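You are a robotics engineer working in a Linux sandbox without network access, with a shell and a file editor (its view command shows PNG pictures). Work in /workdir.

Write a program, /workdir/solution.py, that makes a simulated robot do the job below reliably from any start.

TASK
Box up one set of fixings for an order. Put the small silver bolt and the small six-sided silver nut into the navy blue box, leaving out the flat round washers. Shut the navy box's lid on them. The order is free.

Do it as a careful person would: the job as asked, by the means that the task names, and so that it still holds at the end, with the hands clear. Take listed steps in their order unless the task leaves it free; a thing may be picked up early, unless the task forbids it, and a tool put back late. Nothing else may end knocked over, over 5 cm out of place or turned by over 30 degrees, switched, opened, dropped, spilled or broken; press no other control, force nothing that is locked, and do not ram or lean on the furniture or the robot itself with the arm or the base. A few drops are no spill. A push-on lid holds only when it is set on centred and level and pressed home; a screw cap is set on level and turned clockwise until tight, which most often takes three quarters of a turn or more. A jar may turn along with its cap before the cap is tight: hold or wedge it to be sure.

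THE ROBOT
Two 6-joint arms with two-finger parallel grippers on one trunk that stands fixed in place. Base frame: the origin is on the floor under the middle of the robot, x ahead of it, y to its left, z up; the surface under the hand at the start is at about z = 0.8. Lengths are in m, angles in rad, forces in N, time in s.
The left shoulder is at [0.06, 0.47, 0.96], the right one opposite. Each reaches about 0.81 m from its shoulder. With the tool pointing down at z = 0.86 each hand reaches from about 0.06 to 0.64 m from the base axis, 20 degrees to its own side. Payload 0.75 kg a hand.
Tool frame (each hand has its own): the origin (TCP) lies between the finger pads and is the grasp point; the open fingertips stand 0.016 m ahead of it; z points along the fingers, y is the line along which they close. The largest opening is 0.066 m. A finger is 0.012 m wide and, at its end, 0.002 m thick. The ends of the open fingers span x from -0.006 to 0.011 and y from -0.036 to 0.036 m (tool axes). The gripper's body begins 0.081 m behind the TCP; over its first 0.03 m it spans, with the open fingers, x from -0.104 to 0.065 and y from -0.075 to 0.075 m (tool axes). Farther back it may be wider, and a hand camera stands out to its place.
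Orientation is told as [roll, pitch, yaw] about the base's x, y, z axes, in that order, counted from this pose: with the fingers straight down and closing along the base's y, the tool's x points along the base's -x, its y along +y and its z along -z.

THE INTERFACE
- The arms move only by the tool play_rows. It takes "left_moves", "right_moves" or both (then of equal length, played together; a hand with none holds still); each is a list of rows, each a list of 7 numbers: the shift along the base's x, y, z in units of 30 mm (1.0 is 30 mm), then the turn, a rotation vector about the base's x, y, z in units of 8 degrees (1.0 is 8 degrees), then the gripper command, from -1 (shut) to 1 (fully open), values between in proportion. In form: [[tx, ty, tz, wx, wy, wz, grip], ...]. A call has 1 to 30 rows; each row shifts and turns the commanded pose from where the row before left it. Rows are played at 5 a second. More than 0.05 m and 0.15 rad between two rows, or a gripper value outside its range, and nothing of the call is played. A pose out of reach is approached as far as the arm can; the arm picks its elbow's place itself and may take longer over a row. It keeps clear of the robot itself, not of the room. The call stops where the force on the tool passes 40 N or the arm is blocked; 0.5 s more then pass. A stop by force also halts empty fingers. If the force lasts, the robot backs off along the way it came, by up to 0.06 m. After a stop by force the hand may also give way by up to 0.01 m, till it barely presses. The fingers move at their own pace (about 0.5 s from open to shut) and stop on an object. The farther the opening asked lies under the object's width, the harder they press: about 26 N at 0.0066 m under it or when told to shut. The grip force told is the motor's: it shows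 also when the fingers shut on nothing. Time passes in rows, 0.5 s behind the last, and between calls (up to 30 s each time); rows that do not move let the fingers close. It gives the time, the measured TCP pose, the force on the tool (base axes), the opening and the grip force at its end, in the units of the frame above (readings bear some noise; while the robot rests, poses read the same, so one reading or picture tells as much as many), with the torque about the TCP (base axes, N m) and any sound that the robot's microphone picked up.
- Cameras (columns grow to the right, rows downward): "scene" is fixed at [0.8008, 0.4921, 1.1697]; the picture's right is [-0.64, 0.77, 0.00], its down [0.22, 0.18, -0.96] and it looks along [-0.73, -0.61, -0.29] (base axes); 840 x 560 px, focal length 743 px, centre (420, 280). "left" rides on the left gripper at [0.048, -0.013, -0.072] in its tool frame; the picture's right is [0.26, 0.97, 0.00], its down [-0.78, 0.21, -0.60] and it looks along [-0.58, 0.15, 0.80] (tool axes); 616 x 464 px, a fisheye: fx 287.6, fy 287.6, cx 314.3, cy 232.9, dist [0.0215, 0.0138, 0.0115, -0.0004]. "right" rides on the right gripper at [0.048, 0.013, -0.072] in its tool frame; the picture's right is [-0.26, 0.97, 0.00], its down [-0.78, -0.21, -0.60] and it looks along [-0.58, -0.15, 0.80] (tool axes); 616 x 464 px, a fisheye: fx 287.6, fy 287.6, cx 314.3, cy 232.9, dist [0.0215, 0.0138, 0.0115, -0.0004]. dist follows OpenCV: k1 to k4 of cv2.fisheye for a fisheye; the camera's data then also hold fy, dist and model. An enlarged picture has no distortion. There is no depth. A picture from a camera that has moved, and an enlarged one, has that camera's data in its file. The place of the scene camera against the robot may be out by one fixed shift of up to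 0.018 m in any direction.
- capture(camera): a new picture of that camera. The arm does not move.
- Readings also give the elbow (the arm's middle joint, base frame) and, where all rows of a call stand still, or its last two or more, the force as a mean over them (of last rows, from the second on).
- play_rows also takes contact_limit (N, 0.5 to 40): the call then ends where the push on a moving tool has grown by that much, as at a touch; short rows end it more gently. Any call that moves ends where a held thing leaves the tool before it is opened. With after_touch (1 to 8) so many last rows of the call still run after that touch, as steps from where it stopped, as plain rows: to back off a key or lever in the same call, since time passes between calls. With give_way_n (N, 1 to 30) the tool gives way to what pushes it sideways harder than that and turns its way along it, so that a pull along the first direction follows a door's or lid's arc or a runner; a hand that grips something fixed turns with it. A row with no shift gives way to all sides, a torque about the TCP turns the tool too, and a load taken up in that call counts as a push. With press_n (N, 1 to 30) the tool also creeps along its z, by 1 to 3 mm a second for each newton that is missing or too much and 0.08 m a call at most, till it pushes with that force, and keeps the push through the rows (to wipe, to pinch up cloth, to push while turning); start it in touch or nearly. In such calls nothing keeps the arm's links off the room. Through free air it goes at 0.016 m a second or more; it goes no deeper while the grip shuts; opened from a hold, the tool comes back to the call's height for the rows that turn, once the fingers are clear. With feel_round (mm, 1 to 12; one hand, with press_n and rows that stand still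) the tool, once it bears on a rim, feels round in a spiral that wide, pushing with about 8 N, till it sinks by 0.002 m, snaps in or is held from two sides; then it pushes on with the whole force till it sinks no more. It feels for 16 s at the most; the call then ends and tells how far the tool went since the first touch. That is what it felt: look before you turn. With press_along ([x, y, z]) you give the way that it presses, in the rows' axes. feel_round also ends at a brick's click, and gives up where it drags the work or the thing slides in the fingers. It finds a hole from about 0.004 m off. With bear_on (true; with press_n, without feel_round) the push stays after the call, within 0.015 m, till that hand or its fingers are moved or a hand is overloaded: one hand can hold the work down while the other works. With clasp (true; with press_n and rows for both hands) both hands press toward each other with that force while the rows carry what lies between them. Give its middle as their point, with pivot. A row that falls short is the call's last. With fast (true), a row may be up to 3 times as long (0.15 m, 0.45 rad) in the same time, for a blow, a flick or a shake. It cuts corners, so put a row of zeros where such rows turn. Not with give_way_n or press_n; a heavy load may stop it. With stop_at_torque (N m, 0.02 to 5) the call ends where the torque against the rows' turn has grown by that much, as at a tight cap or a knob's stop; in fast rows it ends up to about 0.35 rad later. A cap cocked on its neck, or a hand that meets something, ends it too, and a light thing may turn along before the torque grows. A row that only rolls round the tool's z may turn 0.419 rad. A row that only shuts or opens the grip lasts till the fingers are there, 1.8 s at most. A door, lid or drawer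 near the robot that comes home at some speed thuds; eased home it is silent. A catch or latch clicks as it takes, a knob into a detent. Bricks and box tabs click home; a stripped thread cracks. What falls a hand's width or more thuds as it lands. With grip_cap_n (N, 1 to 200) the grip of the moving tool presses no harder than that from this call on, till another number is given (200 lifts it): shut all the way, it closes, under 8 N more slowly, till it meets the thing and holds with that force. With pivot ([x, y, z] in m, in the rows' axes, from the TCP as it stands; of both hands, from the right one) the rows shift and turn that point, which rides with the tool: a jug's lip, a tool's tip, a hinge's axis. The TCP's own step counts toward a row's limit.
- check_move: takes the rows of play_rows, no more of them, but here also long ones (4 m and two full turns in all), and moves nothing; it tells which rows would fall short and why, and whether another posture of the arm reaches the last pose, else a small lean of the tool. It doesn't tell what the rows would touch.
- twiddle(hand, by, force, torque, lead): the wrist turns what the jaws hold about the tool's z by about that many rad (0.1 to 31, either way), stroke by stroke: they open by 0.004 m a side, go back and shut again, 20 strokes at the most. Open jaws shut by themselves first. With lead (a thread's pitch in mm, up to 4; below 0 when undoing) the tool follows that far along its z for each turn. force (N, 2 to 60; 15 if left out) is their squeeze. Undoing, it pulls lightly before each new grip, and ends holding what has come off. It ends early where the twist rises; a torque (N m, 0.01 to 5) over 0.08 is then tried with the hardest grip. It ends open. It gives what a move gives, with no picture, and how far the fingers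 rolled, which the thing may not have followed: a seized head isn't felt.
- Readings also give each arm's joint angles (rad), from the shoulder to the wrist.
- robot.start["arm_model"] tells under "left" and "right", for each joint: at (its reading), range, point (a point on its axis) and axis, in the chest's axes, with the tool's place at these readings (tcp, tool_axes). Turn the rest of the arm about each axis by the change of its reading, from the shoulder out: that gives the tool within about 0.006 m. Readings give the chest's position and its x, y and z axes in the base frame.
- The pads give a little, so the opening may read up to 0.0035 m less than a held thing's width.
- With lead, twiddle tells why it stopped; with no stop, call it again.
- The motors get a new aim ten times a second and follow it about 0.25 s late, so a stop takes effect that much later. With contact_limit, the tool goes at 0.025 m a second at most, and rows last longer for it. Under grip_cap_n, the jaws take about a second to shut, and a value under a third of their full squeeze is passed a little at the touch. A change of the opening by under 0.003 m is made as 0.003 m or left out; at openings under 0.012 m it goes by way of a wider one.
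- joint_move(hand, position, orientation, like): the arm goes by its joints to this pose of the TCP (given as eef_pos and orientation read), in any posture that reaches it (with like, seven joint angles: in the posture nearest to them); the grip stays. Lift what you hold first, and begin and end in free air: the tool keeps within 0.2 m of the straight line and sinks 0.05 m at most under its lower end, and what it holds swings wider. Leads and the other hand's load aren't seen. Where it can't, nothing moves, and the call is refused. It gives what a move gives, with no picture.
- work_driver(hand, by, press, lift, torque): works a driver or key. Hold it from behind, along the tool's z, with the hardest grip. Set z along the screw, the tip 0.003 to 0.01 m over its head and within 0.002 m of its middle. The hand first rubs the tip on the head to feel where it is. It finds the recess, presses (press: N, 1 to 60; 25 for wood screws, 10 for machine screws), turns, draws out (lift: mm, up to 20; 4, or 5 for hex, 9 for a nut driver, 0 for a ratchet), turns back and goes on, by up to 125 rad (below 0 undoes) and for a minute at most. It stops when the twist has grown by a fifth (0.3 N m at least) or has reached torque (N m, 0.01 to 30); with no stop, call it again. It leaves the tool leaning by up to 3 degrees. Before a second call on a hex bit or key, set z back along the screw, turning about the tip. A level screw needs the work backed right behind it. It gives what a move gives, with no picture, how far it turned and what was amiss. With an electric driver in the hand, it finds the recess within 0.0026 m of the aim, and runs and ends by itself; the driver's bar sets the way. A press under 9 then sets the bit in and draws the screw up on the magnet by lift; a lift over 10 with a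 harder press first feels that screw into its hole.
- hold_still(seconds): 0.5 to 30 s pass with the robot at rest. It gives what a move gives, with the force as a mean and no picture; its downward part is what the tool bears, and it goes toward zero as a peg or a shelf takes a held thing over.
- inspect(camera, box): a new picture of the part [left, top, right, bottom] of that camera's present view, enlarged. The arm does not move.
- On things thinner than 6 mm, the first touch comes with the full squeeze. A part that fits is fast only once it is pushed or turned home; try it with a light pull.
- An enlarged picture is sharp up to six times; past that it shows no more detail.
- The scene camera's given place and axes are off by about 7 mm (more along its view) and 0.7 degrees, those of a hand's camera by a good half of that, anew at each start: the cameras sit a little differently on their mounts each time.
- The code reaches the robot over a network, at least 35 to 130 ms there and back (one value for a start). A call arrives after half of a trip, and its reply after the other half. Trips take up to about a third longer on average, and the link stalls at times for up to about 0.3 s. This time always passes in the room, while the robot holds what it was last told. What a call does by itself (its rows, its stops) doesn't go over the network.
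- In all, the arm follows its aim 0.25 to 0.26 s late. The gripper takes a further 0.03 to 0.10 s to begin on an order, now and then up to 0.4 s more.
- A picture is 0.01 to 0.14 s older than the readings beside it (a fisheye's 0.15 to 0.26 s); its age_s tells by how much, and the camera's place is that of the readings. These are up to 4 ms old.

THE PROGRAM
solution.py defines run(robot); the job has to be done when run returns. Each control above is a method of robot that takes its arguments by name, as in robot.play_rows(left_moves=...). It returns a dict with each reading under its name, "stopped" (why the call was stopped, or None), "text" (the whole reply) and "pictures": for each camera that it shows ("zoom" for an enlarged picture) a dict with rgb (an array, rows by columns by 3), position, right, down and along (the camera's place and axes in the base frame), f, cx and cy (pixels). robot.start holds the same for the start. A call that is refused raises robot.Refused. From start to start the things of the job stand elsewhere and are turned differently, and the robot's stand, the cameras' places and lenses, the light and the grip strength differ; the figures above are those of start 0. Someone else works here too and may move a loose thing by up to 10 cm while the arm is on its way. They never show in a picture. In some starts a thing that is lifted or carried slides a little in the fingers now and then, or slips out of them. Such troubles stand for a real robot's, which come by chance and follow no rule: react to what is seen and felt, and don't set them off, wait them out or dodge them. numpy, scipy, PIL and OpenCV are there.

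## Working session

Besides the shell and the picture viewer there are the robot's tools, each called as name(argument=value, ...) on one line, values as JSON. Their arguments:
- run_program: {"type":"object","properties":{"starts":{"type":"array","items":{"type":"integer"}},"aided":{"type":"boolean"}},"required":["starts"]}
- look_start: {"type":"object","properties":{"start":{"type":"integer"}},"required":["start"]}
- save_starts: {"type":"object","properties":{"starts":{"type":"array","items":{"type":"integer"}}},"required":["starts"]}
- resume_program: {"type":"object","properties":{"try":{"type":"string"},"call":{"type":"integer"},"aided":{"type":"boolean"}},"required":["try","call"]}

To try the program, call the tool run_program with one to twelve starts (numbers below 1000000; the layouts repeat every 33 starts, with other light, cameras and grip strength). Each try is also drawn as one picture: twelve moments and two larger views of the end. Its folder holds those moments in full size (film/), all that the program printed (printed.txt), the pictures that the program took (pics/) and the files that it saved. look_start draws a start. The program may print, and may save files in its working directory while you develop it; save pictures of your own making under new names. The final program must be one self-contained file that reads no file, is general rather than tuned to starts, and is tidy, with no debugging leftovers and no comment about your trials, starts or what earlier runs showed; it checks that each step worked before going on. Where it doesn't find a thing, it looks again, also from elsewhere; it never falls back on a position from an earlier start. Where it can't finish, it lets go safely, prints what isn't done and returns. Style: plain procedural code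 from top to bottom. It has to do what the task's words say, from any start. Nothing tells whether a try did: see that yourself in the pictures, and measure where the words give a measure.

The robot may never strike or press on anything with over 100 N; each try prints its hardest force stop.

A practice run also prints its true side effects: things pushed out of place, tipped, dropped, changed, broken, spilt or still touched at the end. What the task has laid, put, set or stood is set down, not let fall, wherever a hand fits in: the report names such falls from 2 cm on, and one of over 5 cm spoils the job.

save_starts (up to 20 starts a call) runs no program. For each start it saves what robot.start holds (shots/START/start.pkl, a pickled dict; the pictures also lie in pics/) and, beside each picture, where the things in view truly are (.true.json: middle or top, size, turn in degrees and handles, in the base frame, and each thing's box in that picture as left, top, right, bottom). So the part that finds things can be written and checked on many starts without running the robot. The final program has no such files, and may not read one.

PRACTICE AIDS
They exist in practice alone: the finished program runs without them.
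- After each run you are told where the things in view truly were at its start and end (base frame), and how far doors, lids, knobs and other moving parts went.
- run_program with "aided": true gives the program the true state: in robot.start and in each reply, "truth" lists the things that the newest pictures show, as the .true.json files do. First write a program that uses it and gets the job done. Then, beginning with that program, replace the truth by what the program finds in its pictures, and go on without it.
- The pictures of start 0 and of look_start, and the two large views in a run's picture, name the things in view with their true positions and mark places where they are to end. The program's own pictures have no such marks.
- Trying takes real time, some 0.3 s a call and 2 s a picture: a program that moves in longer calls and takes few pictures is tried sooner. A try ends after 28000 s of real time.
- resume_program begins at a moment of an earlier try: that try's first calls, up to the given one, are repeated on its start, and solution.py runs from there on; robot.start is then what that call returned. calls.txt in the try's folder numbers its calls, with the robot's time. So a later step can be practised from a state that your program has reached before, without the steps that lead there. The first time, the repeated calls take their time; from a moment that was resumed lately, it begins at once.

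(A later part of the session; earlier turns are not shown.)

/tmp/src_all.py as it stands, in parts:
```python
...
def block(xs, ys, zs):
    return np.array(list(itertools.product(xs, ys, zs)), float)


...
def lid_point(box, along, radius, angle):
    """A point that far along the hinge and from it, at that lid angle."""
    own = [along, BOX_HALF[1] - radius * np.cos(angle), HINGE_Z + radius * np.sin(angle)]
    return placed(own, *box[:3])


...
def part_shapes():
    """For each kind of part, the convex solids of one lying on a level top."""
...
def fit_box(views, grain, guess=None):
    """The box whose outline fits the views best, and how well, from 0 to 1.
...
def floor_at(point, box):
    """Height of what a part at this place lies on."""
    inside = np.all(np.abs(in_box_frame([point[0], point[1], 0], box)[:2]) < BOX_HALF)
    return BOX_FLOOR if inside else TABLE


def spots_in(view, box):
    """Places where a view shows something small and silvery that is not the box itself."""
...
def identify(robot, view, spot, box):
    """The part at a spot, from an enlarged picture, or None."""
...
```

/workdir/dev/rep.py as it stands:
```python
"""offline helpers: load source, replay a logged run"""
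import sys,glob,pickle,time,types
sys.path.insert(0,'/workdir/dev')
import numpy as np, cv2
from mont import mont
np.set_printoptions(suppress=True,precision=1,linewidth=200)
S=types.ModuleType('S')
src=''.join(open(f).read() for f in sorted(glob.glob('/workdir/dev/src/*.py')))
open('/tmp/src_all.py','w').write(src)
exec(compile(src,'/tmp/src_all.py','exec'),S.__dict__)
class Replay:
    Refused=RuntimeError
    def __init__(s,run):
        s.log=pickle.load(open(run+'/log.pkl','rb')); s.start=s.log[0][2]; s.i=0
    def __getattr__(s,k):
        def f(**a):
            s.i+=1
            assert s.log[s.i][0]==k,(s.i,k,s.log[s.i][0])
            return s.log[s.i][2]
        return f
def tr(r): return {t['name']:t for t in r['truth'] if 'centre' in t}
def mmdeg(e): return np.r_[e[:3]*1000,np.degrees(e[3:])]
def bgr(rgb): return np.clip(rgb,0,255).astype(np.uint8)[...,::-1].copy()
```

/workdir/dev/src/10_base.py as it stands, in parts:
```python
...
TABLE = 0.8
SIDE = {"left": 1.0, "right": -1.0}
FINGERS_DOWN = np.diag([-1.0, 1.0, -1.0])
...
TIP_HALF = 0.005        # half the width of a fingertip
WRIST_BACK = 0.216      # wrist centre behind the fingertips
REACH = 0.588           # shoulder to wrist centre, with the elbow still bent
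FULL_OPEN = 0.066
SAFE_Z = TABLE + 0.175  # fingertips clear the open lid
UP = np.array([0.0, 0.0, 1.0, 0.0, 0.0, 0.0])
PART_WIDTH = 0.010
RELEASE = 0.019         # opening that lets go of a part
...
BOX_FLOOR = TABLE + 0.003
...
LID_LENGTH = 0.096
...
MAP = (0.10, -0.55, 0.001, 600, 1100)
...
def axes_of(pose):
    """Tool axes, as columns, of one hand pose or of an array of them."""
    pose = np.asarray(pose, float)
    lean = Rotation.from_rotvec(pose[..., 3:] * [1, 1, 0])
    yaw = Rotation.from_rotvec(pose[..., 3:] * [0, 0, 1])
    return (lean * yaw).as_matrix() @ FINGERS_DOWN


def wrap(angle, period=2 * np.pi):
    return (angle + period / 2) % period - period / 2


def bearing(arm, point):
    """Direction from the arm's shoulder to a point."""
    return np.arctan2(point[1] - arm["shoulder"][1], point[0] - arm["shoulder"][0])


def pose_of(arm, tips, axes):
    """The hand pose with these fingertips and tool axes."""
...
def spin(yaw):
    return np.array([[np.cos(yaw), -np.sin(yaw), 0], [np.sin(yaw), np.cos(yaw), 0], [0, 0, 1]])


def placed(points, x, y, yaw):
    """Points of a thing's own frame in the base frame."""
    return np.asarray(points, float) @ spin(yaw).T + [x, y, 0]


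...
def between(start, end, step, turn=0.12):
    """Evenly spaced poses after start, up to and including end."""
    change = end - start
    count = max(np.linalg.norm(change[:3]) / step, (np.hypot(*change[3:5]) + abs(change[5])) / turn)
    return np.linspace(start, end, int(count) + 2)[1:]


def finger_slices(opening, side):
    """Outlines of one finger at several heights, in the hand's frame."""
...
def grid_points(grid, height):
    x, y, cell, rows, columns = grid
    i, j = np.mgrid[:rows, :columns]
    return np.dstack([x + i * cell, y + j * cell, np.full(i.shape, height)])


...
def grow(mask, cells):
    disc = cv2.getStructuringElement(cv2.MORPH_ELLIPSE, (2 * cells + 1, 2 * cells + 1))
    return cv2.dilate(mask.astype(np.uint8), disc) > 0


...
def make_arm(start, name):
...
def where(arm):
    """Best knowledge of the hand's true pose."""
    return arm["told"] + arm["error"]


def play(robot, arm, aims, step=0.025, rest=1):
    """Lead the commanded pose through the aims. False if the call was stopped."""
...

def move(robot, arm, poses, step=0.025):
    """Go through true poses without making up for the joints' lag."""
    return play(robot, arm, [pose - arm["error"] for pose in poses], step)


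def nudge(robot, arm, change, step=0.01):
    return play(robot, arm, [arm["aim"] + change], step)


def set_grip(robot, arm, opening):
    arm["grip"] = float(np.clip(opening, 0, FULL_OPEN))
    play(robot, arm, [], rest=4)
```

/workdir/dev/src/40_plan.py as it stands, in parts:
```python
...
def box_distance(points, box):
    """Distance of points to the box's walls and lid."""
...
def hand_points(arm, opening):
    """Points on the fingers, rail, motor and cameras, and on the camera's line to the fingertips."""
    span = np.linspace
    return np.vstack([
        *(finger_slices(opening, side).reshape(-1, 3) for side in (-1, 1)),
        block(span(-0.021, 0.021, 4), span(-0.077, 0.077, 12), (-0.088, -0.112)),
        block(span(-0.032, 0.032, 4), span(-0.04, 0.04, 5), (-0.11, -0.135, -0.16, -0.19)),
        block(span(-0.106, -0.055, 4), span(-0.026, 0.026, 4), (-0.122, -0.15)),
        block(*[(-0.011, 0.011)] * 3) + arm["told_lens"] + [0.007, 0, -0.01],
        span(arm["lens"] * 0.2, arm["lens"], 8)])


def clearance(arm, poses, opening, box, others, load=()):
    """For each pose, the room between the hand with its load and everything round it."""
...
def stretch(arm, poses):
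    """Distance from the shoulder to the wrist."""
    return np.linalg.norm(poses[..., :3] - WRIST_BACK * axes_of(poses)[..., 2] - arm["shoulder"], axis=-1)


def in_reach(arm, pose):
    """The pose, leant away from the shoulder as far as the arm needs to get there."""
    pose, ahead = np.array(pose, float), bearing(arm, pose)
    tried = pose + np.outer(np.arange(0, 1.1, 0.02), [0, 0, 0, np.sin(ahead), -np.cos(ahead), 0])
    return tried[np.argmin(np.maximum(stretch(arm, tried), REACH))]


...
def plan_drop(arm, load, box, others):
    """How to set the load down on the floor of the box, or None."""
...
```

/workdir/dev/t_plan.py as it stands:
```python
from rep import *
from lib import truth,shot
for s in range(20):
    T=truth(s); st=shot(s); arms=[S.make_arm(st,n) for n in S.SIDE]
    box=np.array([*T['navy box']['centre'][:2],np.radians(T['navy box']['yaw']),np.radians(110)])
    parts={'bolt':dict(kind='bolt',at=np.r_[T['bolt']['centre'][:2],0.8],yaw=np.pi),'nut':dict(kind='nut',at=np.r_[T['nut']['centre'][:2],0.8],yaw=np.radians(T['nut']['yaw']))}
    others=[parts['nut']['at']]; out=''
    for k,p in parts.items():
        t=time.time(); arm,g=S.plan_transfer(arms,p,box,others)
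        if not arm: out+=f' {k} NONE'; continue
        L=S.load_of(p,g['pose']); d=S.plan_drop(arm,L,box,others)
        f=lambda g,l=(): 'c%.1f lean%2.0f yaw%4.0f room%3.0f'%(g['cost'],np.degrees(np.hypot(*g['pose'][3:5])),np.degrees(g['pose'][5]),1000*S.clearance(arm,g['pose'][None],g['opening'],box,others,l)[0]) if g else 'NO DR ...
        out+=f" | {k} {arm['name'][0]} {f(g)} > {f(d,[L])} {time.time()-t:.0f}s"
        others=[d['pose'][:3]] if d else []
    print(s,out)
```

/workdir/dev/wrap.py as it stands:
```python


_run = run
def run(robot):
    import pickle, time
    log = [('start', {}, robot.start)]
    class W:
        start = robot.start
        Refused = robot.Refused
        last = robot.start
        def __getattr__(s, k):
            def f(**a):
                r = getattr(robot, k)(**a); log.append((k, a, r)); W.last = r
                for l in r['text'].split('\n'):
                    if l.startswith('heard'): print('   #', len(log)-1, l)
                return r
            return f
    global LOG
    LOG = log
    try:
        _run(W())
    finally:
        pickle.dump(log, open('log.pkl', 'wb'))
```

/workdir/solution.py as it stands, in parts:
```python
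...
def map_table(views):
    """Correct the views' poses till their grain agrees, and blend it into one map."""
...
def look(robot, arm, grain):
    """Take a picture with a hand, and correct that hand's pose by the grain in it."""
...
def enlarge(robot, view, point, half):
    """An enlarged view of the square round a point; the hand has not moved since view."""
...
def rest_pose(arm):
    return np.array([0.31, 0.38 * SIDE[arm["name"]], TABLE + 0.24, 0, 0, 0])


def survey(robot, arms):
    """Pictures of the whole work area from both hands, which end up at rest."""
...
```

```bash
cd /workdir; python3 - <<'E'
p='dev/src/40_plan.py'; s=open(p).read()
s=s.replace("*(finger_slices(opening, side).reshape(-1, 3) for","*(finger_slices(opening, side)[:, [0, 1, -2, -1]].reshape(-1, 3) for")
s=s.replace("block(span(-0.021, 0.021, 4), span(-0.077, 0.077, 12), (-0.088, -0.112))","block(span(-0.021, 0.021, 3), span(-0.077, 0.077, 10), (-0.088, -0.112))")
s=s.replace("block(span(-0.032, 0.032, 4), span(-0.04, 0.04, 5), (-0.11, -0.135, -0.16, -0.19))","block(span(-0.032, 0.032, 3), span(-0.04, 0.04, 3), (-0.11, -0.135, -0.16, -0.19))")
a=s.index("def in_reach")
s=s[:a]+'''def in_reach(arm, poses):
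    """The poses, leant away from the shoulder as far as the arm needs to get there."""
    poses = np.array(poses, float)
    ahead = bearing(arm, poses.T)
    for _ in range(6):
        more = np.clip((stretch(arm, poses) - REACH) / WRIST_BACK, 0, 0.15)
        poses[..., 3] += more * np.sin(ahead)
        poses[..., 4] -= more * np.cos(ahead)
    return poses


def raised(arm, poses, height, slant=False):
    """Poses at a height over these: straight up, or back along the fingers."""
    poses = np.array(poses, float)
    fingers = axes_of(poses)[..., 2]
    poses[..., :3] += height * (fingers / fingers[..., 2:] if slant else UP[:3])
    return in_reach(arm, poses)


def cheapest(arm, poses, costs, styles, box, others, load=()):
    """The best plan among poses and (opening, slant, cost) styles, or None.

    A stretched arm, a wrist wound far round and little room on the way all add to the cost.
    """
    far, wound = stretch(arm, poses), abs(poses[:, 5] - bearing(arm, poses.T))
    costs = costs + 15 * np.maximum(far - 0.56, 0) + 0.08 * wound ** 2
    order = [k for k in np.argsort(costs) if far[k] < REACH and wound[k] < 2.5]
    best = {"cost": 12.0}
    for (opening, slant, extra), first in itertools.product(styles, range(0, len(order), 200)):
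        batch = np.array(order[first:first + 200])
        total, room = costs[batch] + extra, np.ones(len(batch))
        for height in (0, 0.035, 0.015, 0.06, 0.09, 0.12):
            alive = total < best["cost"]
            if alive.any():
                way = raised(arm, poses[batch[alive]], height, slant)
                room[alive] = np.minimum(room[alive], clearance(arm, way, opening, box, others, load))
                total = costs[batch] + extra + 5 * np.maximum(1 - room / 0.012, 0) ** 2
        if total.min() < best["cost"]:
            best = {"pose": poses[batch[total.argmin()]], "opening": opening, "slant": slant, "cost": total.min()}
    return best if "pose" in best else None


def tip_corners(opening):
    return block((-TIP_HALF, TIP_HALF), (-opening / 2 - 0.002, opening / 2 + 0.002), (0,))


def plan_grasp(arm, part, box, others):
    """How to take a bolt across its shank or a nut across its flats, or None."""
    period = 180 if part["kind"] == "bolt" else 60
    facing, skew, pitch, roll = np.radians(list(itertools.product(
        range(0, 360, period), (-24, -12, 0, 12, 24), range(-40, 41, 8), (-10, -5, 0, 5, 10)))).T
    turns = Rotation.from_euler("xyz", np.c_[roll, pitch, part["yaw"] + facing + skew])
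    poses = []
    for axes, tilt in zip(turns.as_matrix() @ FINGERS_DOWN, pitch):
        pinch = axes[:, 0] * [1, 1, 0] * np.clip(-tilt / 0.6, -1, 1) * 0.003
        lowest = (tip_corners(PART_WIDTH) @ axes[2]).min()
        poses.append(pose_of(arm, part["at"] - pinch - [0, 0, lowest], axes))
    styles = ((0.026, False, 0), (0.026, True, 0.3), (0.018, False, 1), (0.018, True, 1.3))
    return cheapest(arm, np.array(poses), 9 * skew ** 2 + 5 * pitch ** 2 + 70 * roll ** 2, styles, box, others)


def load_of(part, pose):
    """The corners of a part in the frame of the hand that takes it at this pose."""
    corners = placed(np.vstack(part_shapes()[part["kind"]]), 0, 0, part["yaw"]) + part["at"]
    return (corners - pose[:3]) @ axes_of(pose)


def plan_set_down(arm, load, sites, tilts, box, others):
    """How to set the load down at one of the (x, y, z, cost) sites, or None."""
    leans = [(0, 0)] + [(tilt * np.cos(way), tilt * np.sin(way))
                        for tilt in np.radians(tilts) for way in np.radians(range(0, 360, 30))]
    turns = np.array([[0, 0, 0, *lean, bearing(arm, sites[0]) + yaw]
                      for lean in leans for yaw in np.radians(range(-135, 136, 15))])
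    turns[:, 2] = 0.002 - (axes_of(turns)[:, 2] @ np.vstack([load, tip_corners(RELEASE)]).T).min(1)
    poses = (turns + np.pad(sites[:, None, :3], ((0, 0), (0, 0), (0, 3)))).reshape(-1, 6)
    costs = np.repeat(sites[:, 3], len(turns)) + 3 * (poses[:, 3:5] ** 2).sum(1)
    return cheapest(arm, poses, costs, [(RELEASE, False, 0)], box, others, [load])


def plan_into_box(arm, load, box, others):
    own = block((-0.042, -0.025, 0, 0.025, 0.042), (-0.016, -0.008, 0, 0.01), (BOX_FLOOR,))
    sites = np.c_[placed(own, *box[:3]), 10 * abs(abs(own[:, 0]) - 0.025)]
    return plan_set_down(arm, load, sites, (8, 16, 24, 32), box, others)


def plan_handover(arm, load, box, others, grain):
    """How to lay the load on bare table where both arms reach it well, or None."""
    bare = ~grow(grain[1] == 0, 35)
    points = grid_points(MAP, TABLE)[::20, ::20][bare[::20, ::20]]
    farther = np.hypot(points[:, 0] - arm["shoulder"][0], abs(points[:, 1]) + abs(arm["shoulder"][1]))
    room = np.min([box_distance(points + [0, 0, z], box) for z in (0.02, 0.08, 0.125)], 0)
    for other in others:
        room = np.minimum(room, np.linalg.norm(points - other, axis=1) + 0.03)
    costs = (30 * np.maximum(farther - 0.57, 0) + 25 * np.maximum(0.08 - room, 0)
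             + np.linalg.norm(points - where(arm)[:3], axis=1))
    sites = np.c_[points, costs][np.argsort(costs)[:12]]
    return plan_set_down(arm, load, sites, (10, 20), box, others) if len(sites) else None


def plan_transfer(arms, part, box, others):
    """The arm and grasp for a part, and whether it goes straight into the box or is handed over."""
    choices = []
    for arm in arms:
        grasp = plan_grasp(arm, part, box, others)
        if grasp:
            drop = plan_into_box(arm, load_of(part, grasp["pose"]), box, others)
            if drop:
                choices.append((grasp["cost"] + drop["cost"], arm, grasp, True))
            if not part.get("handed over"):
                choices.append((grasp["cost"] + 3.5, arm, grasp, False))
    return min(choices, key=lambda choice: choice[0])[1:] if choices else None


def plan_carry(arm, start, end, box, others, load):
    """The lowest way from one pose to another that has room."""
    for height in (0, 0.03, 0.06, 0.09):
        way = [start, raised(arm, start, height), raised(arm, end, height), end]
        poses = in_reach(arm, np.vstack([between(a, b, 0.008) for a, b in zip(way, way[1:])]))
        room = clearance(arm, poses, PART_WIDTH, box, others, [load])
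        if room.min() > min(0.016, room[0] - 0.002, room[-1] - 0.002):
            return way[1:]
    return [raised(arm, start, SAFE_Z - start[2]), raised(arm, end, SAFE_Z - end[2]), end]


'''
open(p,'w').write(s)
p='dev/t_plan.py'; s=open(p).read()
s=s.replace("arm,g=S.plan_transfer(arms,p,box,others)","arm,g,direct=S.plan_transfer(arms,p,box,others)").replace("d=S.plan_drop(arm,L,box,others)","d=S.plan_into_box(arm,L,box,others) if direct else None")
open(p,'w').write(s)
p='dev/src/10_base.py'; s=open(p).read()
a=s.index("def move("); b=s.index("def nudge")
s=s[:a]+s[b:]
open(p,'w').write(s)
E
cat > dev/src/50_act.py <<'E'
# ---------------------------------------------------------------- handling

def move(robot, arm, poses, step=0.025):
    """Go through true poses, without making up for the joints' lag."""
    corners = [arm["aim"] + arm["error"], *poses]
    way = np.vstack([between(a, b, 0.9 * step, 0.1) for a, b in zip(corners, corners[1:])])
    return play(robot, arm, in_reach(arm, way) - arm["error"], step)


def settle(robot, arm, goal, sideways, upright):
    """Nudge the hand till it reads close to the goal; the joints' friction leaves it short."""
    for _ in range(9):
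        miss = goal - where(arm)
        if np.hypot(*miss[:2]) < sideways and abs(miss[2]) < upright and abs(miss[3:]).max() < 0.03:
            return True
        if miss[2] < -0.008:
            miss[2] += 0.004
        if not nudge(robot, arm, miss):
            return False
    return np.linalg.norm((goal - where(arm))[:3]) < 3 * upright


def sink(robot, arm, goal, beyond):
    """Go down in small steps till the hand bears on something or is that far beyond the goal."""
    unspent = 0.0
    for _ in range(30):
        before = where(arm)
        miss = goal - before
        if miss[2] > beyond - 0.0005 or unspent > (0.004 if miss[2] > -0.003 else 0.02):
            break
        drop = np.clip(-0.5 * miss[2], 0.002, 0.006)
        if not nudge(robot, arm, 0.6 * miss * (1 - UP) * (miss[2] < -0.002) - drop * UP, 0.003):
            break
        gone = before[2] - where(arm)[2]
        unspent = unspent + drop - gone if gone < 0.4 * drop else 0.0
    return unspent


def rise(robot, arm, slant=False):
    pose = where(arm)
    if pose[2] < SAFE_Z - 0.02:
        lift = SAFE_Z + 0.01 - pose[2]
        move(robot, arm, [raised(arm, pose, min(0.02, lift), slant)], 0.01)
        move(robot, arm, [raised(arm, pose, lift, slant)])


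def give_room(robot, arms, worker=None):
    """Send every arm but the worker to its rest."""
    for arm in arms:
        if arm is not worker and np.linalg.norm((where(arm) - rest_pose(arm))[:3]) > 0.05:
            rise(robot, arm)
            move(robot, arm, [raised(arm, where(arm), 0.03), rest_pose(arm)], 0.035)


def look_at(robot, arms, grain, point, arm=None):
    """A view from over a point, by default with the nearer arm."""
    arm = arm or min(arms, key=lambda a: np.linalg.norm(point[:2] - a["shoulder"][:2]))
    give_room(robot, arms, arm)
    rise(robot, arm)
    ahead = bearing(arm, point)
    out = np.clip(np.linalg.norm(point[:2] - arm["shoulder"][:2]), 0.28, 0.535)
    tips = placed([out, 0, SAFE_Z + 0.01], *arm["shoulder"][:2], ahead)
    arm["grip"] = FULL_OPEN
    move(robot, arm, [np.r_[tips, 0, 0, ahead]], 0.035)
    play(robot, arm, [], rest=2)
    return look(robot, arm, grain)


def find_box(robot, arms, grain, near):
    """Find the box afresh from views all round where it was, or None."""
    views = [look_at(robot, arms, grain, near[:2] + offset, arm)
             for arm in arms for offset in ([-0.07, 0], [0.07, 0])]
    box, fit = fit_box(views, grain)
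    debug("box afresh", box, fit)
    return box if fit > 0.6 else None


def box_stayed(view, grain, box):
    """The box as this view places it, or None if it is no longer there."""
    seen, fit = fit_box([view], grain, box)
    change = abs(seen - box)
    debug("box check", (seen - box)[:2] * 1000, np.degrees(seen - box)[2:], fit)
    if np.hypot(*change[:2]) > 0.012 or change[2] > 0.15 or change[3] > 0.25 or fit < 0:
        return None
    return seen


def take(robot, arm, grain, part, grasp, box):
    """Pick a part up. Gives its corners in the hand's frame, or None."""
    goal, slant = grasp["pose"].copy(), grasp["slant"]
    rise(robot, arm)
    arm["grip"] = 0.045
    move(robot, arm, [raised(arm, goal, SAFE_Z - TABLE, slant)], 0.035)
    if box_stayed(look(robot, arm, grain), grain, box) is None:
        return None
    arm["grip"] = grasp["opening"]
    if not move(robot, arm, [raised(arm, goal, 0.07, slant)], 0.02):
        return None
    look(robot, arm, grain)
    for height in (0.035, 0.011, 0.011, 0.011):
        if not settle(robot, arm, raised(arm, goal, height, slant), 0.001 + height / 30, height / 4):
            return None
        seen = identify(robot, look(robot, arm, grain), part["at"], box)
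        debug("seen", seen, "hand off", (where(arm) - goal)[:3] * 1000)
        if not seen or seen["kind"] != part["kind"] or np.linalg.norm(seen["at"] - part["at"]) > 0.005:
            return None
        if abs(wrap(seen["yaw"] - part["yaw"], np.pi if part["kind"] == "bolt" else np.pi / 3)) > 0.3:
            return None
        goal[:3] = grasp["pose"][:3] + seen["at"] - part["at"]
        miss = (raised(arm, goal, where(arm)[2] - goal[2], slant) - where(arm))[:3] @ spin(goal[5])
        if height < 0.02 and abs(miss[0]) < 0.002 and abs(miss[1]) < grasp["opening"] / 8:
            break
    pressed = sink(robot, arm, goal, 0.004)
    debug("down", (where(arm) - goal)[:3] * 1000, pressed)
    view = look(robot, arm, grain)  # DEBUG
    debug("down seen", (where(arm) - goal)[:3] * 1000, np.degrees(where(arm) - goal)[3:])
    if where(arm)[2] - goal[2] > 0.0035:
        return None
    nudge(robot, arm, pressed * UP)
    set_grip(robot, arm, 0)
    debug("opening", arm["opening"])
    enlarge(robot, view, part["at"], 0.015)  # DEBUG
    if not holds(arm):
        set_grip(robot, arm, grasp["opening"])
        return None
    load = load_of(seen, where(arm))
    load[:, 1] -= load[:, 1].mean()
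    move(robot, arm, [raised(arm, goal, CARRY, slant)], 0.01)
    return load if holds(arm) else None


def holds(arm):
    return 0.003 < arm["opening"] < 0.0135


def set_down(robot, arm, grain, load, drop, box, others):
    """Carry the load to the planned pose and let go. False if it was lost or the box has moved."""
    goal = drop["pose"].copy()
    above = raised(arm, goal, TABLE + CARRY - goal[2])
    move(robot, arm, plan_carry(arm, arm["aim"] + arm["error"], above, box, others, load), 0.018)
    play(robot, arm, [])
    if not holds(arm):
        return False
    if box_stayed(look(robot, arm, grain), grain, box) is None:
        return False
    for pose in (above, raised(arm, goal, 0.03), raised(arm, goal, 0.012)):
        if not (settle(robot, arm, pose, 0.002, 0.005) and holds(arm)):
            return False
    sink(robot, arm, goal, 0)
    debug("set down", (where(arm) - goal)[:3] * 1000, arm["opening"])
    if where(arm)[2] - goal[2] > 0.008:
        return False
    set_grip(robot, arm, RELEASE)
    look(robot, arm, grain)  # DEBUG
    debug("set down seen", (where(arm) - goal)[:3] * 1000)
    return True


def push_lid(robot, arms, grain, box):
    """Ease the lid over from behind with shut fingertips, and press it onto the box."""
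    radius = LID_LENGTH - 0.02
    behind = np.r_[lid_point(box, 0, LID_LENGTH, max(box[3], np.pi / 2))[:2], 0] + placed([0, 0.032, 0], 0, 0, box[2])
    behind[2] = lid_point(box, 0, radius, max(box[3], np.pi / 2))[2]
    if box[3] < 1.0:
        behind = lid_point(box, 0, radius, box[3] + 0.5)
    arc = [lid_point(box, 0, radius, angle) for angle in np.arange(box[3] + 0.2, 0.19, -0.1)]
    home = lid_point(box, 0, radius, 0) + [0, 0, 0.001]
    points = np.array([behind, *arc, home])
    arm = min(arms, key=lambda a: np.linalg.norm(points - a["shoulder"], axis=1).max())
    ahead = bearing(arm, box)
    yaw = ahead + wrap(box[2] + np.pi / 2 - ahead, np.pi)
    poses = in_reach(arm, np.c_[points, np.tile([0, 0, yaw], (len(points), 1))])
    give_room(robot, arms, arm)
    rise(robot, arm)
    arm["grip"] = 0.014
    move(robot, arm, [raised(arm, poses[0], SAFE_Z - behind[2])], 0.035)
    if box_stayed(look(robot, arm, grain), grain, box) is None:
        return
    if move(robot, arm, poses[:1], 0.012) and move(robot, arm, poses[1:-1], 0.005):
        sink(robot, arm, poses[-1], 0.005)
        debug("lid down", (where(arm) - poses[-1])[:3] * 1000)
    rise(robot, arm)


E
cat > dev/exp2.py <<'E'
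def run(robot):
    arms=[make_arm(robot.start,n) for n in SIDE]
    views=survey(robot,arms)
    grain=map_table(views)
    box,fit=fit_box(views,grain); debug('box',box,fit)
    T={t['name']:t for k,a,r in LOG for t in r['truth'] if 'centre' in t}
    at={k:np.array(T[k]['centre']) for k in('bolt','nut','washer')}
    v=look_at(robot,arms,grain,at['washer']); debug('washer',identify(robot,v,at['washer'],box))
    for kind in('bolt','nut'):
      handed=False
      for attempt in range(4):
        T={t['name']:t for k,a,r in LOG for t in r['truth'] if 'centre' in t}
        at={k:np.array(T[k]['centre']) for k in('bolt','nut','washer')}
        v=look_at(robot,arms,grain,at[kind])
        debug('spots',spots_in(v,box))
        part=identify(robot,v,at[kind],box); debug('part',part,T[kind]['centre'],T[kind]['yaw'])
        if floor_at(at[kind],box)>TABLE: break
        if not part: continue
        part['handed over']=handed
        others=[at[k] for k in at if k!=kind]
        arm,grasp,direct=plan_transfer(arms,part,box,others); debug(arm['name'],grasp,direct)
        give_room(robot,arms,arm)
        load=take(robot,arm,grain,part,grasp,box)
        if load is None: continue
        drop=plan_into_box(arm,load,box,others) if direct else plan_handover(arm,load,box,others,grain); debug(drop)
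        debug('result',set_down(robot,arm,grain,load,drop,box,others)); handed=not direct
    v=look_at(robot,arms,grain,box); box_stayed(v,grain,box)
    push_lid(robot,arms,grain,box)
    find_box(robot,arms,grain,box)
E
sed -i 's/^RELEASE = .*/&\nCARRY = 0.062           # height over the table at which a part is carried/' dev/src/10_base.py
cat >> dev/wrap.py <<'E'

def debug(*a):
    np.set_printoptions(suppress=True,precision=4,linewidth=250)
    with open('debug.txt','a') as f:
        print(len(LOG)-1,*a,file=f)
E
sed -i "s/print('   #', len(log)-1, l)/debug(l)/" dev/wrap.py
echo "S.debug=lambda *a:None" >> dev/rep.py
python3 dev/t_plan.py | cut -c1-200 | sed -n '1,2p;8p;13p;18p'; cat dev/src/*.py dev/exp2.py dev/wrap.py > solution.py
```

```text
0  | bolt l c0.0 lean 0 yaw  -0 room 39 > c3.0 lean16 yaw  -3 room  4 1s | nut l c0.2 lean 8 yaw  18 room 12 > NO DROP 1s
1  | bolt l c0.1 lean 0 yaw  -0 room 11 > NO DROP 1s | nut r c1.8 lean32 yaw  72 room 13 > c0.3 lean 8 yaw -40 room 11 1s
7  | bolt r c2.2 lean24 yaw  13 room 28 > c0.3 lean16 yaw 117 room 12 1s | nut r c3.0 lean 5 yaw  46 room  8 > c0.3 lean16 yaw 117 room 12 1s
12  | bolt l c0.0 lean 0 yaw  -0 room 46 > c3.2 lean16 yaw  12 room  4 1s | nut r c2.4 lean16 yaw  72 room 12 > c0.3 lean16 yaw -13 room 12 1s
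17  | bolt l c0.0 lean 0 yaw  -0 room 49 > NO DROP 1s | nut r c1.0 lean24 yaw  -1 room 18 > c0.2 lean16 yaw  68 room 12 1s
```

run_program(starts=[5,1], aided=true)

```text
start 5: the program ran to its end; ended at 200 s after 133 calls; force stops 0; side effects: none; picture: runs/008_start5/film.png
truly, at the start (base frame, m): bolt middle [0.4, 0.14, 0.804], turned -90.0 degrees; navy box top [0.394, -0.08, 0.803], turned -82.0 degrees; nut middle [0.251, 0.08, 0.802], turned 152.0 degrees; navy box lid middle [0.456, -0.071, 0.882], turned to 110.0 degrees (shut 0.0, open 150.0); navy box middle [0.394, -0.08, 0.818], turned -82.0 degrees; cardboard offcut middle [0.525, -0.3, 0.801], turned -80.0 degrees; cardboard offcut middle [0.586, -0.302, 0.801], turned 15.0 degrees; small zip bag middle [0.642, -0.083, 0.81], its own corners [[0.617, -0.132, 0.81], [0.676, -0.126, 0.811], [0.667, -0.036, 0.81], [0.608, -0.042, 0.809]], 100% lying open; small zip bag middle [0.642, -0.076, 0.807], its own corners [[0.615, -0.124, 0.807], [0.675, -0.12, 0.808], [0.669, -0.031, 0.808], [0.609, -0.035, 0.807]], 100% lying open; small zip bag middle [0.642, -0.069, 0.805], its own corners [[0.609, -0.114, 0.805], [0.669, -0.118, 0.806], [0.675, -0.028, 0.805], [0.615, -0.024, 0.805]], 100% lying open; small zip bag middle [0.642, -0.063, 0.804], its own corners [[0.616, -0.112, 0.803], [0.676, -0.107, 0.803], [0.668, -0.017, 0.804], [0.609, -0.022, 0.804]], 100% lying open; small zip bag middle [0.642, -0.056, 0.802], its own corners [[0.612, -0.103, 0.802], [0.672, -0.103, 0.802], [0.672, -0.013, 0.803], [0.612, -0.013, 0.803]], 100% lying open; uppermost zip bag middle [0.655, -0.069, 0.814], its own corners [[0.629, -0.118, 0.816], [0.689, -0.113, 0.816], [0.681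, -0.023, 0.812], [0.621, -0.029, 0.812]], 100% lying open; small zip bag middle [0.655, -0.082, 0.804], its own corners [[0.63, -0.132, 0.803], [0.69, -0.125, 0.804], [0.68, -0.036, 0.804], [0.62, -0.043, 0.804]], 100% lying open; small zip bag middle [0.655, -0.05, 0.811], its own corners [[0.626, -0.097, 0.812], [0.686, -0.095, 0.813], [0.684, -0.005, 0.809], [0.624, -0.007, 0.809]], 100% lying open; small zip bag middle [0.655, -0.043, 0.808], its own corners [[0.623, -0.088, 0.808], [0.683, -0.091, 0.808], [0.687, -0.001, 0.807], [0.627, 0.002, 0.807]], 100% lying open
truly, at the end (base frame, m): bolt middle [0.405, -0.069, 0.809], turned -88.0 degrees; navy box top [0.391, -0.07, 0.803], turned -82.0 degrees; nut middle [0.426, -0.124, 0.806], turned 91.0 degrees; navy box lid middle [0.389, -0.07, 0.837], turned to -0.0 degrees (shut 0.0, open 150.0); navy box middle [0.391, -0.07, 0.818], turned -82.0 degrees; small zip bag middle [0.642, -0.083, 0.81], its own corners [[0.617, -0.132, 0.81], [0.676, -0.126, 0.811], [0.667, -0.036, 0.81], [0.608, -0.042, 0.809]], 100% lying open; small zip bag middle [0.642, -0.076, 0.807], its own corners [[0.615, -0.124, 0.807], [0.675, -0.12, 0.808], [0.669, -0.031, 0.808], [0.609, -0.035, 0.807]], 100% lying open; small zip bag middle [0.642, -0.069, 0.805], its own corners [[0.609, -0.114, 0.805], [0.669, -0.118, 0.806], [0.675, -0.028, 0.805], [0.615, -0.024, 0.805]], 100% lying open; small zip bag middle [0.642, -0.063, 0.804], its own corners [[0.616, -0.112, 0.803], [0.676, -0.107, 0.803], [0.668, -0.017, 0.804], [0.609, -0.022, 0.804]], 100% lying open; uppermost zip bag middle [0.655, -0.069, 0.814], its own corners [[0.629, -0.118, 0.816], [0.689, -0.113, 0.816], [0.681, -0.023, 0.812], [0.621, -0.029, 0.812]],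 100% lying open; small zip bag middle [0.642, -0.056, 0.802], its own corners [[0.612, -0.103, 0.802], [0.672, -0.103, 0.802], [0.672, -0.013, 0.803], [0.612, -0.013, 0.803]], 100% lying open; small zip bag middle [0.655, -0.05, 0.811], its own corners [[0.626, -0.097, 0.812], [0.686, -0.095, 0.813], [0.684, -0.005, 0.809], [0.624, -0.007, 0.809]], 100% lying open; small zip bag middle [0.655, -0.082, 0.804], its own corners [[0.63, -0.132, 0.803], [0.69, -0.125, 0.804], [0.68, -0.036, 0.804], [0.62, -0.043, 0.804]], 100% lying open; small zip bag middle [0.655, -0.043, 0.808], its own corners [[0.623, -0.088, 0.808], [0.683, -0.091, 0.808], [0.687, -0.001, 0.807], [0.627, 0.002, 0.807]], 100% lying open; small zip bag middle [0.655, -0.037, 0.806], its own corners [[0.625, -0.083, 0.806], [0.685, -0.083, 0.806], [0.685, 0.007, 0.804], [0.626, 0.007, 0.805]], 100% lying open; cardboard offcut middle [0.525, -0.3, 0.801], turned -80.0 degrees
truly, parts that move: navy box lid turns from 0 (shut) to 150 (open) degrees: 110 at the start, -0 to 110.1 on the way, -0 at the end; parcel scale tare button slides from 0 (shut) to 2 (open) mm: -0 at the start, -0 to -0 on the way, -0 at the end; box side wall B turns from 90 (shut) to 0 (open) degrees: 88 at the start, 88 to 88 on the way, 88 at the end; box long tuck flap B turns from 90 (shut) to 0 (open) degrees: 90 at the start, 90 to 90 on the way, 90 at the end; box front wall turns from 90 (shut) to 0 (open) degrees: 90 at the start, 90 to 90 on the way, 90 at the end; box inner wall turns from 180 (shut) to 0 (open) degrees: 180 at the start, 180 to 180 on the way, 180 at the end; box side wall A turns from 90 (shut) to 0 (open) degrees: 89 at the start, 89 to 89 on the way, 89 at the end; box back wall turns from 90 (shut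) to 57 (open) degrees: 57 at the start, 57 to 57 on the way, 57 at the end

start 1: the program ran to its end; ended at 298 s after 196 calls; force stops 0; side effects: none; picture: runs/008_start1/film.png
truly, at the start (base frame, m): bolt middle [0.4, 0.09, 0.804], turned -90.0 degrees; navy box top [0.359, -0.094, 0.803], turned 47.0 degrees; nut middle [0.473, 0.068, 0.802], turned -48.0 degrees; navy box lid middle [0.313, -0.052, 0.882], turned to 110.0 degrees (shut 0.0, open 150.0); navy box middle [0.359, -0.094, 0.818], turned 47.0 degrees; cardboard offcut middle [0.525, -0.35, 0.801], turned -80.0 degrees
truly, at the end (base frame, m): navy box top [0.358, -0.095, 0.803], turned 47.0 degrees; nut middle [0.339, -0.117, 0.806], turned -162.0 degrees; navy box lid middle [0.36, -0.096, 0.837], turned to -0.0 degrees (shut 0.0, open 150.0); navy box middle [0.358, -0.095, 0.818], turned 47.0 degrees; small zip bag middle [0.642, -0.133, 0.81], its own corners [[0.617, -0.182, 0.81], [0.676, -0.176, 0.811], [0.667, -0.086, 0.81], [0.608, -0.092, 0.809]], 100% lying open; small zip bag middle [0.642, -0.126, 0.807], its own corners [[0.615, -0.174, 0.807], [0.675, -0.17, 0.808], [0.669, -0.081, 0.808], [0.609, -0.085, 0.807]], 100% lying open; small zip bag middle [0.642, -0.119, 0.805], its own corners [[0.609, -0.164, 0.805], [0.669, -0.168, 0.806], [0.675, -0.078, 0.805], [0.615, -0.074, 0.805]], 100% lying open; small zip bag middle [0.642, -0.113, 0.804], its own corners [[0.616, -0.162, 0.803], [0.676, -0.157, 0.803], [0.668, -0.067, 0.804], [0.609, -0.072, 0.804]], 100% lying open; small zip bag middle [0.642, -0.106, 0.802], its own corners [[0.612, -0.153, 0.802], [0.672, -0.153, 0.802], [0.672, -0.063, 0.803], [0.612, -0.063, 0.803]],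 100% lying open; uppermost zip bag middle [0.655, -0.119, 0.814], its own corners [[0.629, -0.168, 0.816], [0.689, -0.163, 0.816], [0.681, -0.073, 0.812], [0.621, -0.079, 0.812]], 100% lying open; small zip bag middle [0.655, -0.1, 0.811], its own corners [[0.626, -0.147, 0.812], [0.686, -0.145, 0.813], [0.684, -0.055, 0.809], [0.624, -0.057, 0.809]], 100% lying open; small zip bag middle [0.655, -0.093, 0.808], its own corners [[0.623, -0.138, 0.808], [0.683, -0.141, 0.808], [0.687, -0.051, 0.807], [0.627, -0.048, 0.807]], 100% lying open; small zip bag middle [0.655, -0.087, 0.806], its own corners [[0.625, -0.133, 0.806], [0.685, -0.133, 0.806], [0.685, -0.043, 0.804], [0.626, -0.043, 0.805]], 100% lying open; small zip bag middle [0.655, -0.132, 0.804], its own corners [[0.63, -0.182, 0.803], [0.69, -0.175, 0.804], [0.68, -0.086, 0.804], [0.62, -0.093, 0.804]], 100% lying open; small zip bag middle [0.655, -0.126, 0.803], its own corners [[0.632, -0.176, 0.802], [0.691, -0.168, 0.803], [0.678, -0.079, 0.803], [0.619, -0.087, 0.803]], 100% lying open; small zip bag middle [0.668, -0.113, 0.809], its own corners [[0.64, -0.16, 0.809], [0.699, -0.158, 0.809], [0.697, -0.068, 0.809], [0.637, -0.07, 0.809]], 100% lying open
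truly, parts that move: navy box lid turns from 0 (shut) to 150 (open) degrees: 110 at the start, -0 to 110 on the way, -0 at the end; parcel scale tare button slides from 0 (shut) to 2 (open) mm: -0 at the start, -0 to -0 on the way, -0 at the end; box long tuck flap B turns from 90 (shut) to 0 (open) degrees: 90 at the start, 90 to 90 on the way, 90 at the end; box side wall B turns from 90 (shut) to 0 (open) degrees: 88 at the start, 88 to 88 on the way, 88 at the end; box front wall turns from 90 (shut) to 0 (open) degrees: 90 at the start, 90 to 90 on the way, 90 at the end; box inner wall turns from 180 (shut) to 0 (open) degrees: 180 at the start, 180 to 180 on the way, 180 at the end; box lid flap B turns from 90 (shut) to 0 (open) degrees: 47 at the start, 47 to 47 on the way, 47 at the end; second blank lid flap A turns from 90 (shut) to 0 (open) degrees: 0 at the start, 0 to 0 on the way, 0 at the end
```

```bash
cd /workdir; for r in runs/008*; do echo $r; sed 's/array//g; s/np.float64//g; s/\(\.[0-9]\{3\}\)[0-9]*/\1/g; s/  */ /g' $r/debug.txt | cut -c1-170; done
```

```text
runs/008_start1
16 box [ 0.361 -0.092 0.818 1.9 ] 0.850
20 washer {'kind': 'washer', 'at': ([0.596 , 0.246, 0.8 ]), 'yaw': (0.24), 'fit': np.float32(0.973)}
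23 spots [([0.405, 0.090, 0.804 ]), ([0.476, 0.068, 0.804 ]), ([0.592, 0.244, 0.804 ]), ([ 0.613, -0.065, 0.804 ]), ([ 0.627, -0.183, 0.804 ]), ([ 0.634, -0.043, 0.804 ])
24 part {'kind': 'bolt', 'at': ([0.400, 0.090, 0.8 ]), 'yaw': (3.163), 'fit': np.float32(0.874)} [0.4, 0.09, 0.804] -90.0
24 left {'pose': ([ 0.399, 0.090, 0.800, -0.003 , 0.139, 0.021]), 'opening': 0.026, 'slant': False, 'cost': (0.157)} False
26 box check [-1. 0.] [0. 0.573] 0.917
31 seen {'kind': 'bolt', 'at': ([0.400, 0.090, 0.8 ]), 'yaw': (3.111), 'fit': np.float32(0.802)} hand off [ 0.627 -0.231 39.002]
36 seen {'kind': 'bolt', 'at': ([0.399, 0.091, 0.8 ]), 'yaw': (3.134), 'fit': np.float32(0.667)} hand off [-0.6 0.340 8.380]
43 down [ 0.237 -1.700 1.283] 0.005
44 down seen [ 0.202 -1.691 0.649 ] [-0.399 -0.320 -0.044]
46 opening 0.004
48 {'pose': ([ 0.24 , 0.07 , 0.804, 0. , 0. , -1.650]), 'opening': 0.019, 'slant': False, 'cost': (0.181)}
51 box check [0. 0.] [0. 0.] 0.0
61 set down [ 0.467 1.034 -0.067] 0.004
63 set down seen [0.100 0.909 0.184]
63 result True
68 spots [([0.242, 0.066, 0.804 ]), ([ 0.520, -0.316, 0.804 ]), ([ 0.532 , -0.472, 0.804 ]), ([ 0.532, -0.531, 0.804 ]), ([ 0.55 , -0.473, 0.804]), ([ 0.551, -0.533, 0.80
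69 part {'kind': 'bolt', 'at': ([0.241, 0.071, 0.8 ]), 'yaw': (1.877), 'fit': np.float32(0.902)} [0.242, 0.066, 0.804] 179.0
69 right {'pose': ([0.241, 0.071, 0.800, 0.133, 0.042, 1.877]), 'opening': 0.026, 'slant': False, 'cost': (0.129)} True
72 box check [0. 0.] [0. 0.] 0.564
77 seen {'kind': 'bolt', 'at': ([0.239, 0.073, 0.8 ]), 'yaw': (1.884), 'fit': np.float32(0.704)} hand off [ 1.057 0.740 39.524]
81 seen {'kind': 'bolt', 'at': ([0.240, 0.071, 0.8 ]), 'yaw': (1.840), 'fit': np.float32(0.913)} hand off [-0.512 -1.467 10.203]
87 down [-0.715 0.785 0.606] 0.006
88 down seen [-0.656 0.585 0.140] [ 0.346 -0.231 0.160]
90 opening 0.004
92 {'pose': ([ 0.371, -0.066, 0.807, 0.241, 0.139, 2.178 ]), 'opening': 0.019, 'slant': False, 'cost': (0.361)}
95 box check [ 0. -0.5] [0. 0.] 0.917
104 set down [-0.611 0.012 -0.896 ] 0.004
106 set down seen [-0.432 0.062 -1.077]
106 result True
111 spots [([0.157, 0.003, 0.804 ]), ([ 0.377, -0.074, 0.804 ]), ([0.476, 0.068, 0.804 ]), ([ 0.521, -0.317 , 0.804 ]), ([0.591, 0.241, 0.804 ]), ([0.691, 0.243, 0.804 ])
112 part {'kind': 'bolt', 'at': ([ 0.372, -0.069, 0.803 ]), 'yaw': (2.206), 'fit': np.float32(0.821)} [0.372, -0.075, 0.808] -159.0
116 spots [([ 0.375, -0.079, 0.804 ]), ([0.476, 0.068, 0.804 ]), ([0.592, 0.244, 0.804 ]), ([ 0.613, -0.067, 0.804 ]), ([0.621, 0.175, 0.804 ]), ([ 0.626, -0.183 , 0.804 
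117 part {'kind': 'nut', 'at': ([0.477 , 0.068, 0.8 ]), 'yaw': (0.208), 'fit': np.float32(0.942)} [0.473, 0.068, 0.802] -48.0
117 right {'pose': ([ 0.477, 0.070, 0.802, 0.531 , -0.173 , 1.255]), 'opening': 0.026, 'slant': False, 'cost': (1.827)} True
120 box check [0. 0.] [0. 0.] 0.0
125 seen {'kind': 'nut', 'at': ([0.476, 0.068, 0.8 ]), 'yaw': (1.205), 'fit': np.float32(0.790)} hand off [ 0.927 1.423 42.844]
131 seen {'kind': 'nut', 'at': ([0.476, 0.068, 0.8 ]), 'yaw': (0.201), 'fit': np.float32(0.706)} hand off [ 0.483 0.033 10.793]
138 down [-0.215 -0.136 0.429] 0.005
139 down seen [-0.381 -0.563 0.652] [0.476 0.319 0.266]
141 opening 0.009
143 {'pose': ([ 0.350, -0.115, 0.810, 0.069, 0.120, -0.701]), 'opening': 0.019, 'slant': False, 'cost': (0.265)}
146 box check [ 0. -1.5] [-0.429 -1.145] 0.937
156 set down [-1.568 -0.946 -0.211] 0.009
158 set down seen [-0.916 -0.479 -1.534 ]
158 result True
163 spots [([ 0.160, -0.063, 0.804 ]), ([ 0.344 , -0.113, 0.804 ]), ([ 0.377, -0.072, 0.804 ]), ([ 0.521, -0.317, 0.804 ]), ([ 0.529, -0.373, 0.804 ]), ([0.590, 0.240, 0.
164 part {'kind': 'nut', 'at': ([ 0.343, -0.113, 0.803 ]), 'yaw': (0.3), 'fit': np.float32(0.931)} [0.341, -0.115, 0.806] -162.0
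167 box check [0. 0.] [0. 0.] 0.918
169 box check [-1. -0.5] [0. 0.] 0.946
177 heard: thud
180 lid down [ 0.533 1.010 -0.279]
196 box afresh [ 0.364 -0.096 3.969 0. ] 0.925
runs/008_start5
16 box [ 0.400 -0.084 -1.419 1.89 ] 0.922
20 washer {'kind': 'washer', 'at': ([0.598, 0.291, 0.8 ]), 'yaw': (0.135), 'fit': np.float32(0.975)}
23 spots [([0.257, 0.076, 0.804 ]), ([0.407, 0.136 , 0.804 ]), ([0.594, 0.290, 0.804 ]), ([ 0.615, -0.021, 0.804 ]), ([ 0.629, -0.138, 0.804 ]), ([0.635, 0.001, 0.804 ]),
24 part {'kind': 'bolt', 'at': ([0.402, 0.136, 0.8 ]), 'yaw': (3.141), 'fit': np.float32(0.882)} [0.4, 0.14, 0.804] -90.0
24 left {'pose': ([ 0.402, 0.136, 0.8 , 0. , -0. , -0. ]), 'opening': 0.026, 'slant': False, 'cost': (0.047)} True
26 box check [-0.5 0. ] [-0.859 1.145] 0.950
31 seen {'kind': 'bolt', 'at': ([0.401, 0.136, 0.8 ]), 'yaw': (3.133), 'fit': np.float32(0.868)} hand off [ 0.361 -0.279 39.036]
36 seen {'kind': 'bolt', 'at': ([0.401, 0.136, 0.8 ]), 'yaw': (3.118), 'fit': np.float32(0.620)} hand off [0.015 1.153 9.524]
43 down [ 0.618 -1.285 -0.024] 0.005
44 down seen [ 0.792 -1.510 0.177] [-0.536 -0.185 0.200]
46 opening 0.004
48 {'pose': ([ 0.410, -0.082, 0.809, -0.209, -0.362, 0.030]), 'opening': 0.019, 'slant': False, 'cost': (1.159)}
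51 box check [-0.5 -0.5] [-0.429 0. ] 0.917
59 set down [ 0.257 0.788 -0.436] 0.004
61 set down seen [ 0.112 1.250 -0.842]
61 result True
67 spots [([0.256, 0.077 , 0.804 ]), ([ 0.418, -0.069 , 0.804 ]), ([ 0.522, -0.272, 0.804 ]), ([0.593, 0.285, 0.804 ]), ([ 0.615, -0.023, 0.804 ]), ([ 0.615 , -0.052, 0.8
68 part {'kind': 'bolt', 'at': ([ 0.406, -0.070, 0.803 ]), 'yaw': (3.209), 'fit': np.float32(0.766)} [0.409, -0.074, 0.809] -88.0
72 spots [([0.175, 0.136, 0.804 ]), ([0.257, 0.076, 0.804 ]), ([ 0.521, -0.271, 0.804 ]), ([ 0.530, -0.449 , 0.804 ]), ([ 0.544, -0.517, 0.804 ]), ([ 0.548, -0.454, 0.804
73 part {'kind': 'nut', 'at': ([0.258 , 0.076, 0.8 ]), 'yaw': (0.530), 'fit': np.float32(0.929)} [0.251, 0.08, 0.802] 152.0
73 right {'pose': ([0.258 , 0.077, 0.800, 0.139, 0.000, 1.577]), 'opening': 0.026, 'slant': False, 'cost': (0.107)} True
76 box check [-0.5 9.5] [0. 0.] 0.949
81 seen {'kind': 'nut', 'at': ([0.256, 0.077, 0.8 ]), 'yaw': (0.523), 'fit': np.float32(0.851)} hand off [-0.584 0.674 40.514]
84 seen {'kind': 'nut', 'at': ([0.257, 0.077, 0.8 ]), 'yaw': (0.441), 'fit': np.float32(0.841)} hand off [-0.131 -0.610 13.119]
89 down [-1.731 -1.222 0.871] 0.004
90 down seen [-1.629 -0.939 0.951] [-0.257 0.201 -0.151]
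92 opening 0.009
94 {'pose': ([ 0.414, -0.107, 0.807, -0. , -0.279, 0.404]), 'opening': 0.019, 'slant': False, 'cost': (0.249)}
97 box check [-4. 12.5] [-0.859 0. ] 0.857
97 result False
100 heard: thud
102 spots [([ 0.418 , -0.068, 0.804 ]), ([ 0.432, -0.126, 0.804 ]), ([ 0.522, -0.272, 0.804 ]), ([0.593, 0.285, 0.804 ]), ([ 0.615, -0.023, 0.804 ]), ([ 0.615, -0.096, 0.
103 part None [0.402, -0.104, 0.847] 85.0
106 box check [-3.5 9.5] [0. 0.573] 0.907
108 box check [-1.5 8.5] [0.429 0. ] 0.947
114 heard: thud
117 lid down [-0.051 0.570 1.090]
133 box afresh [ 0.395 -0.073 4.849 0. ] 0.903
```

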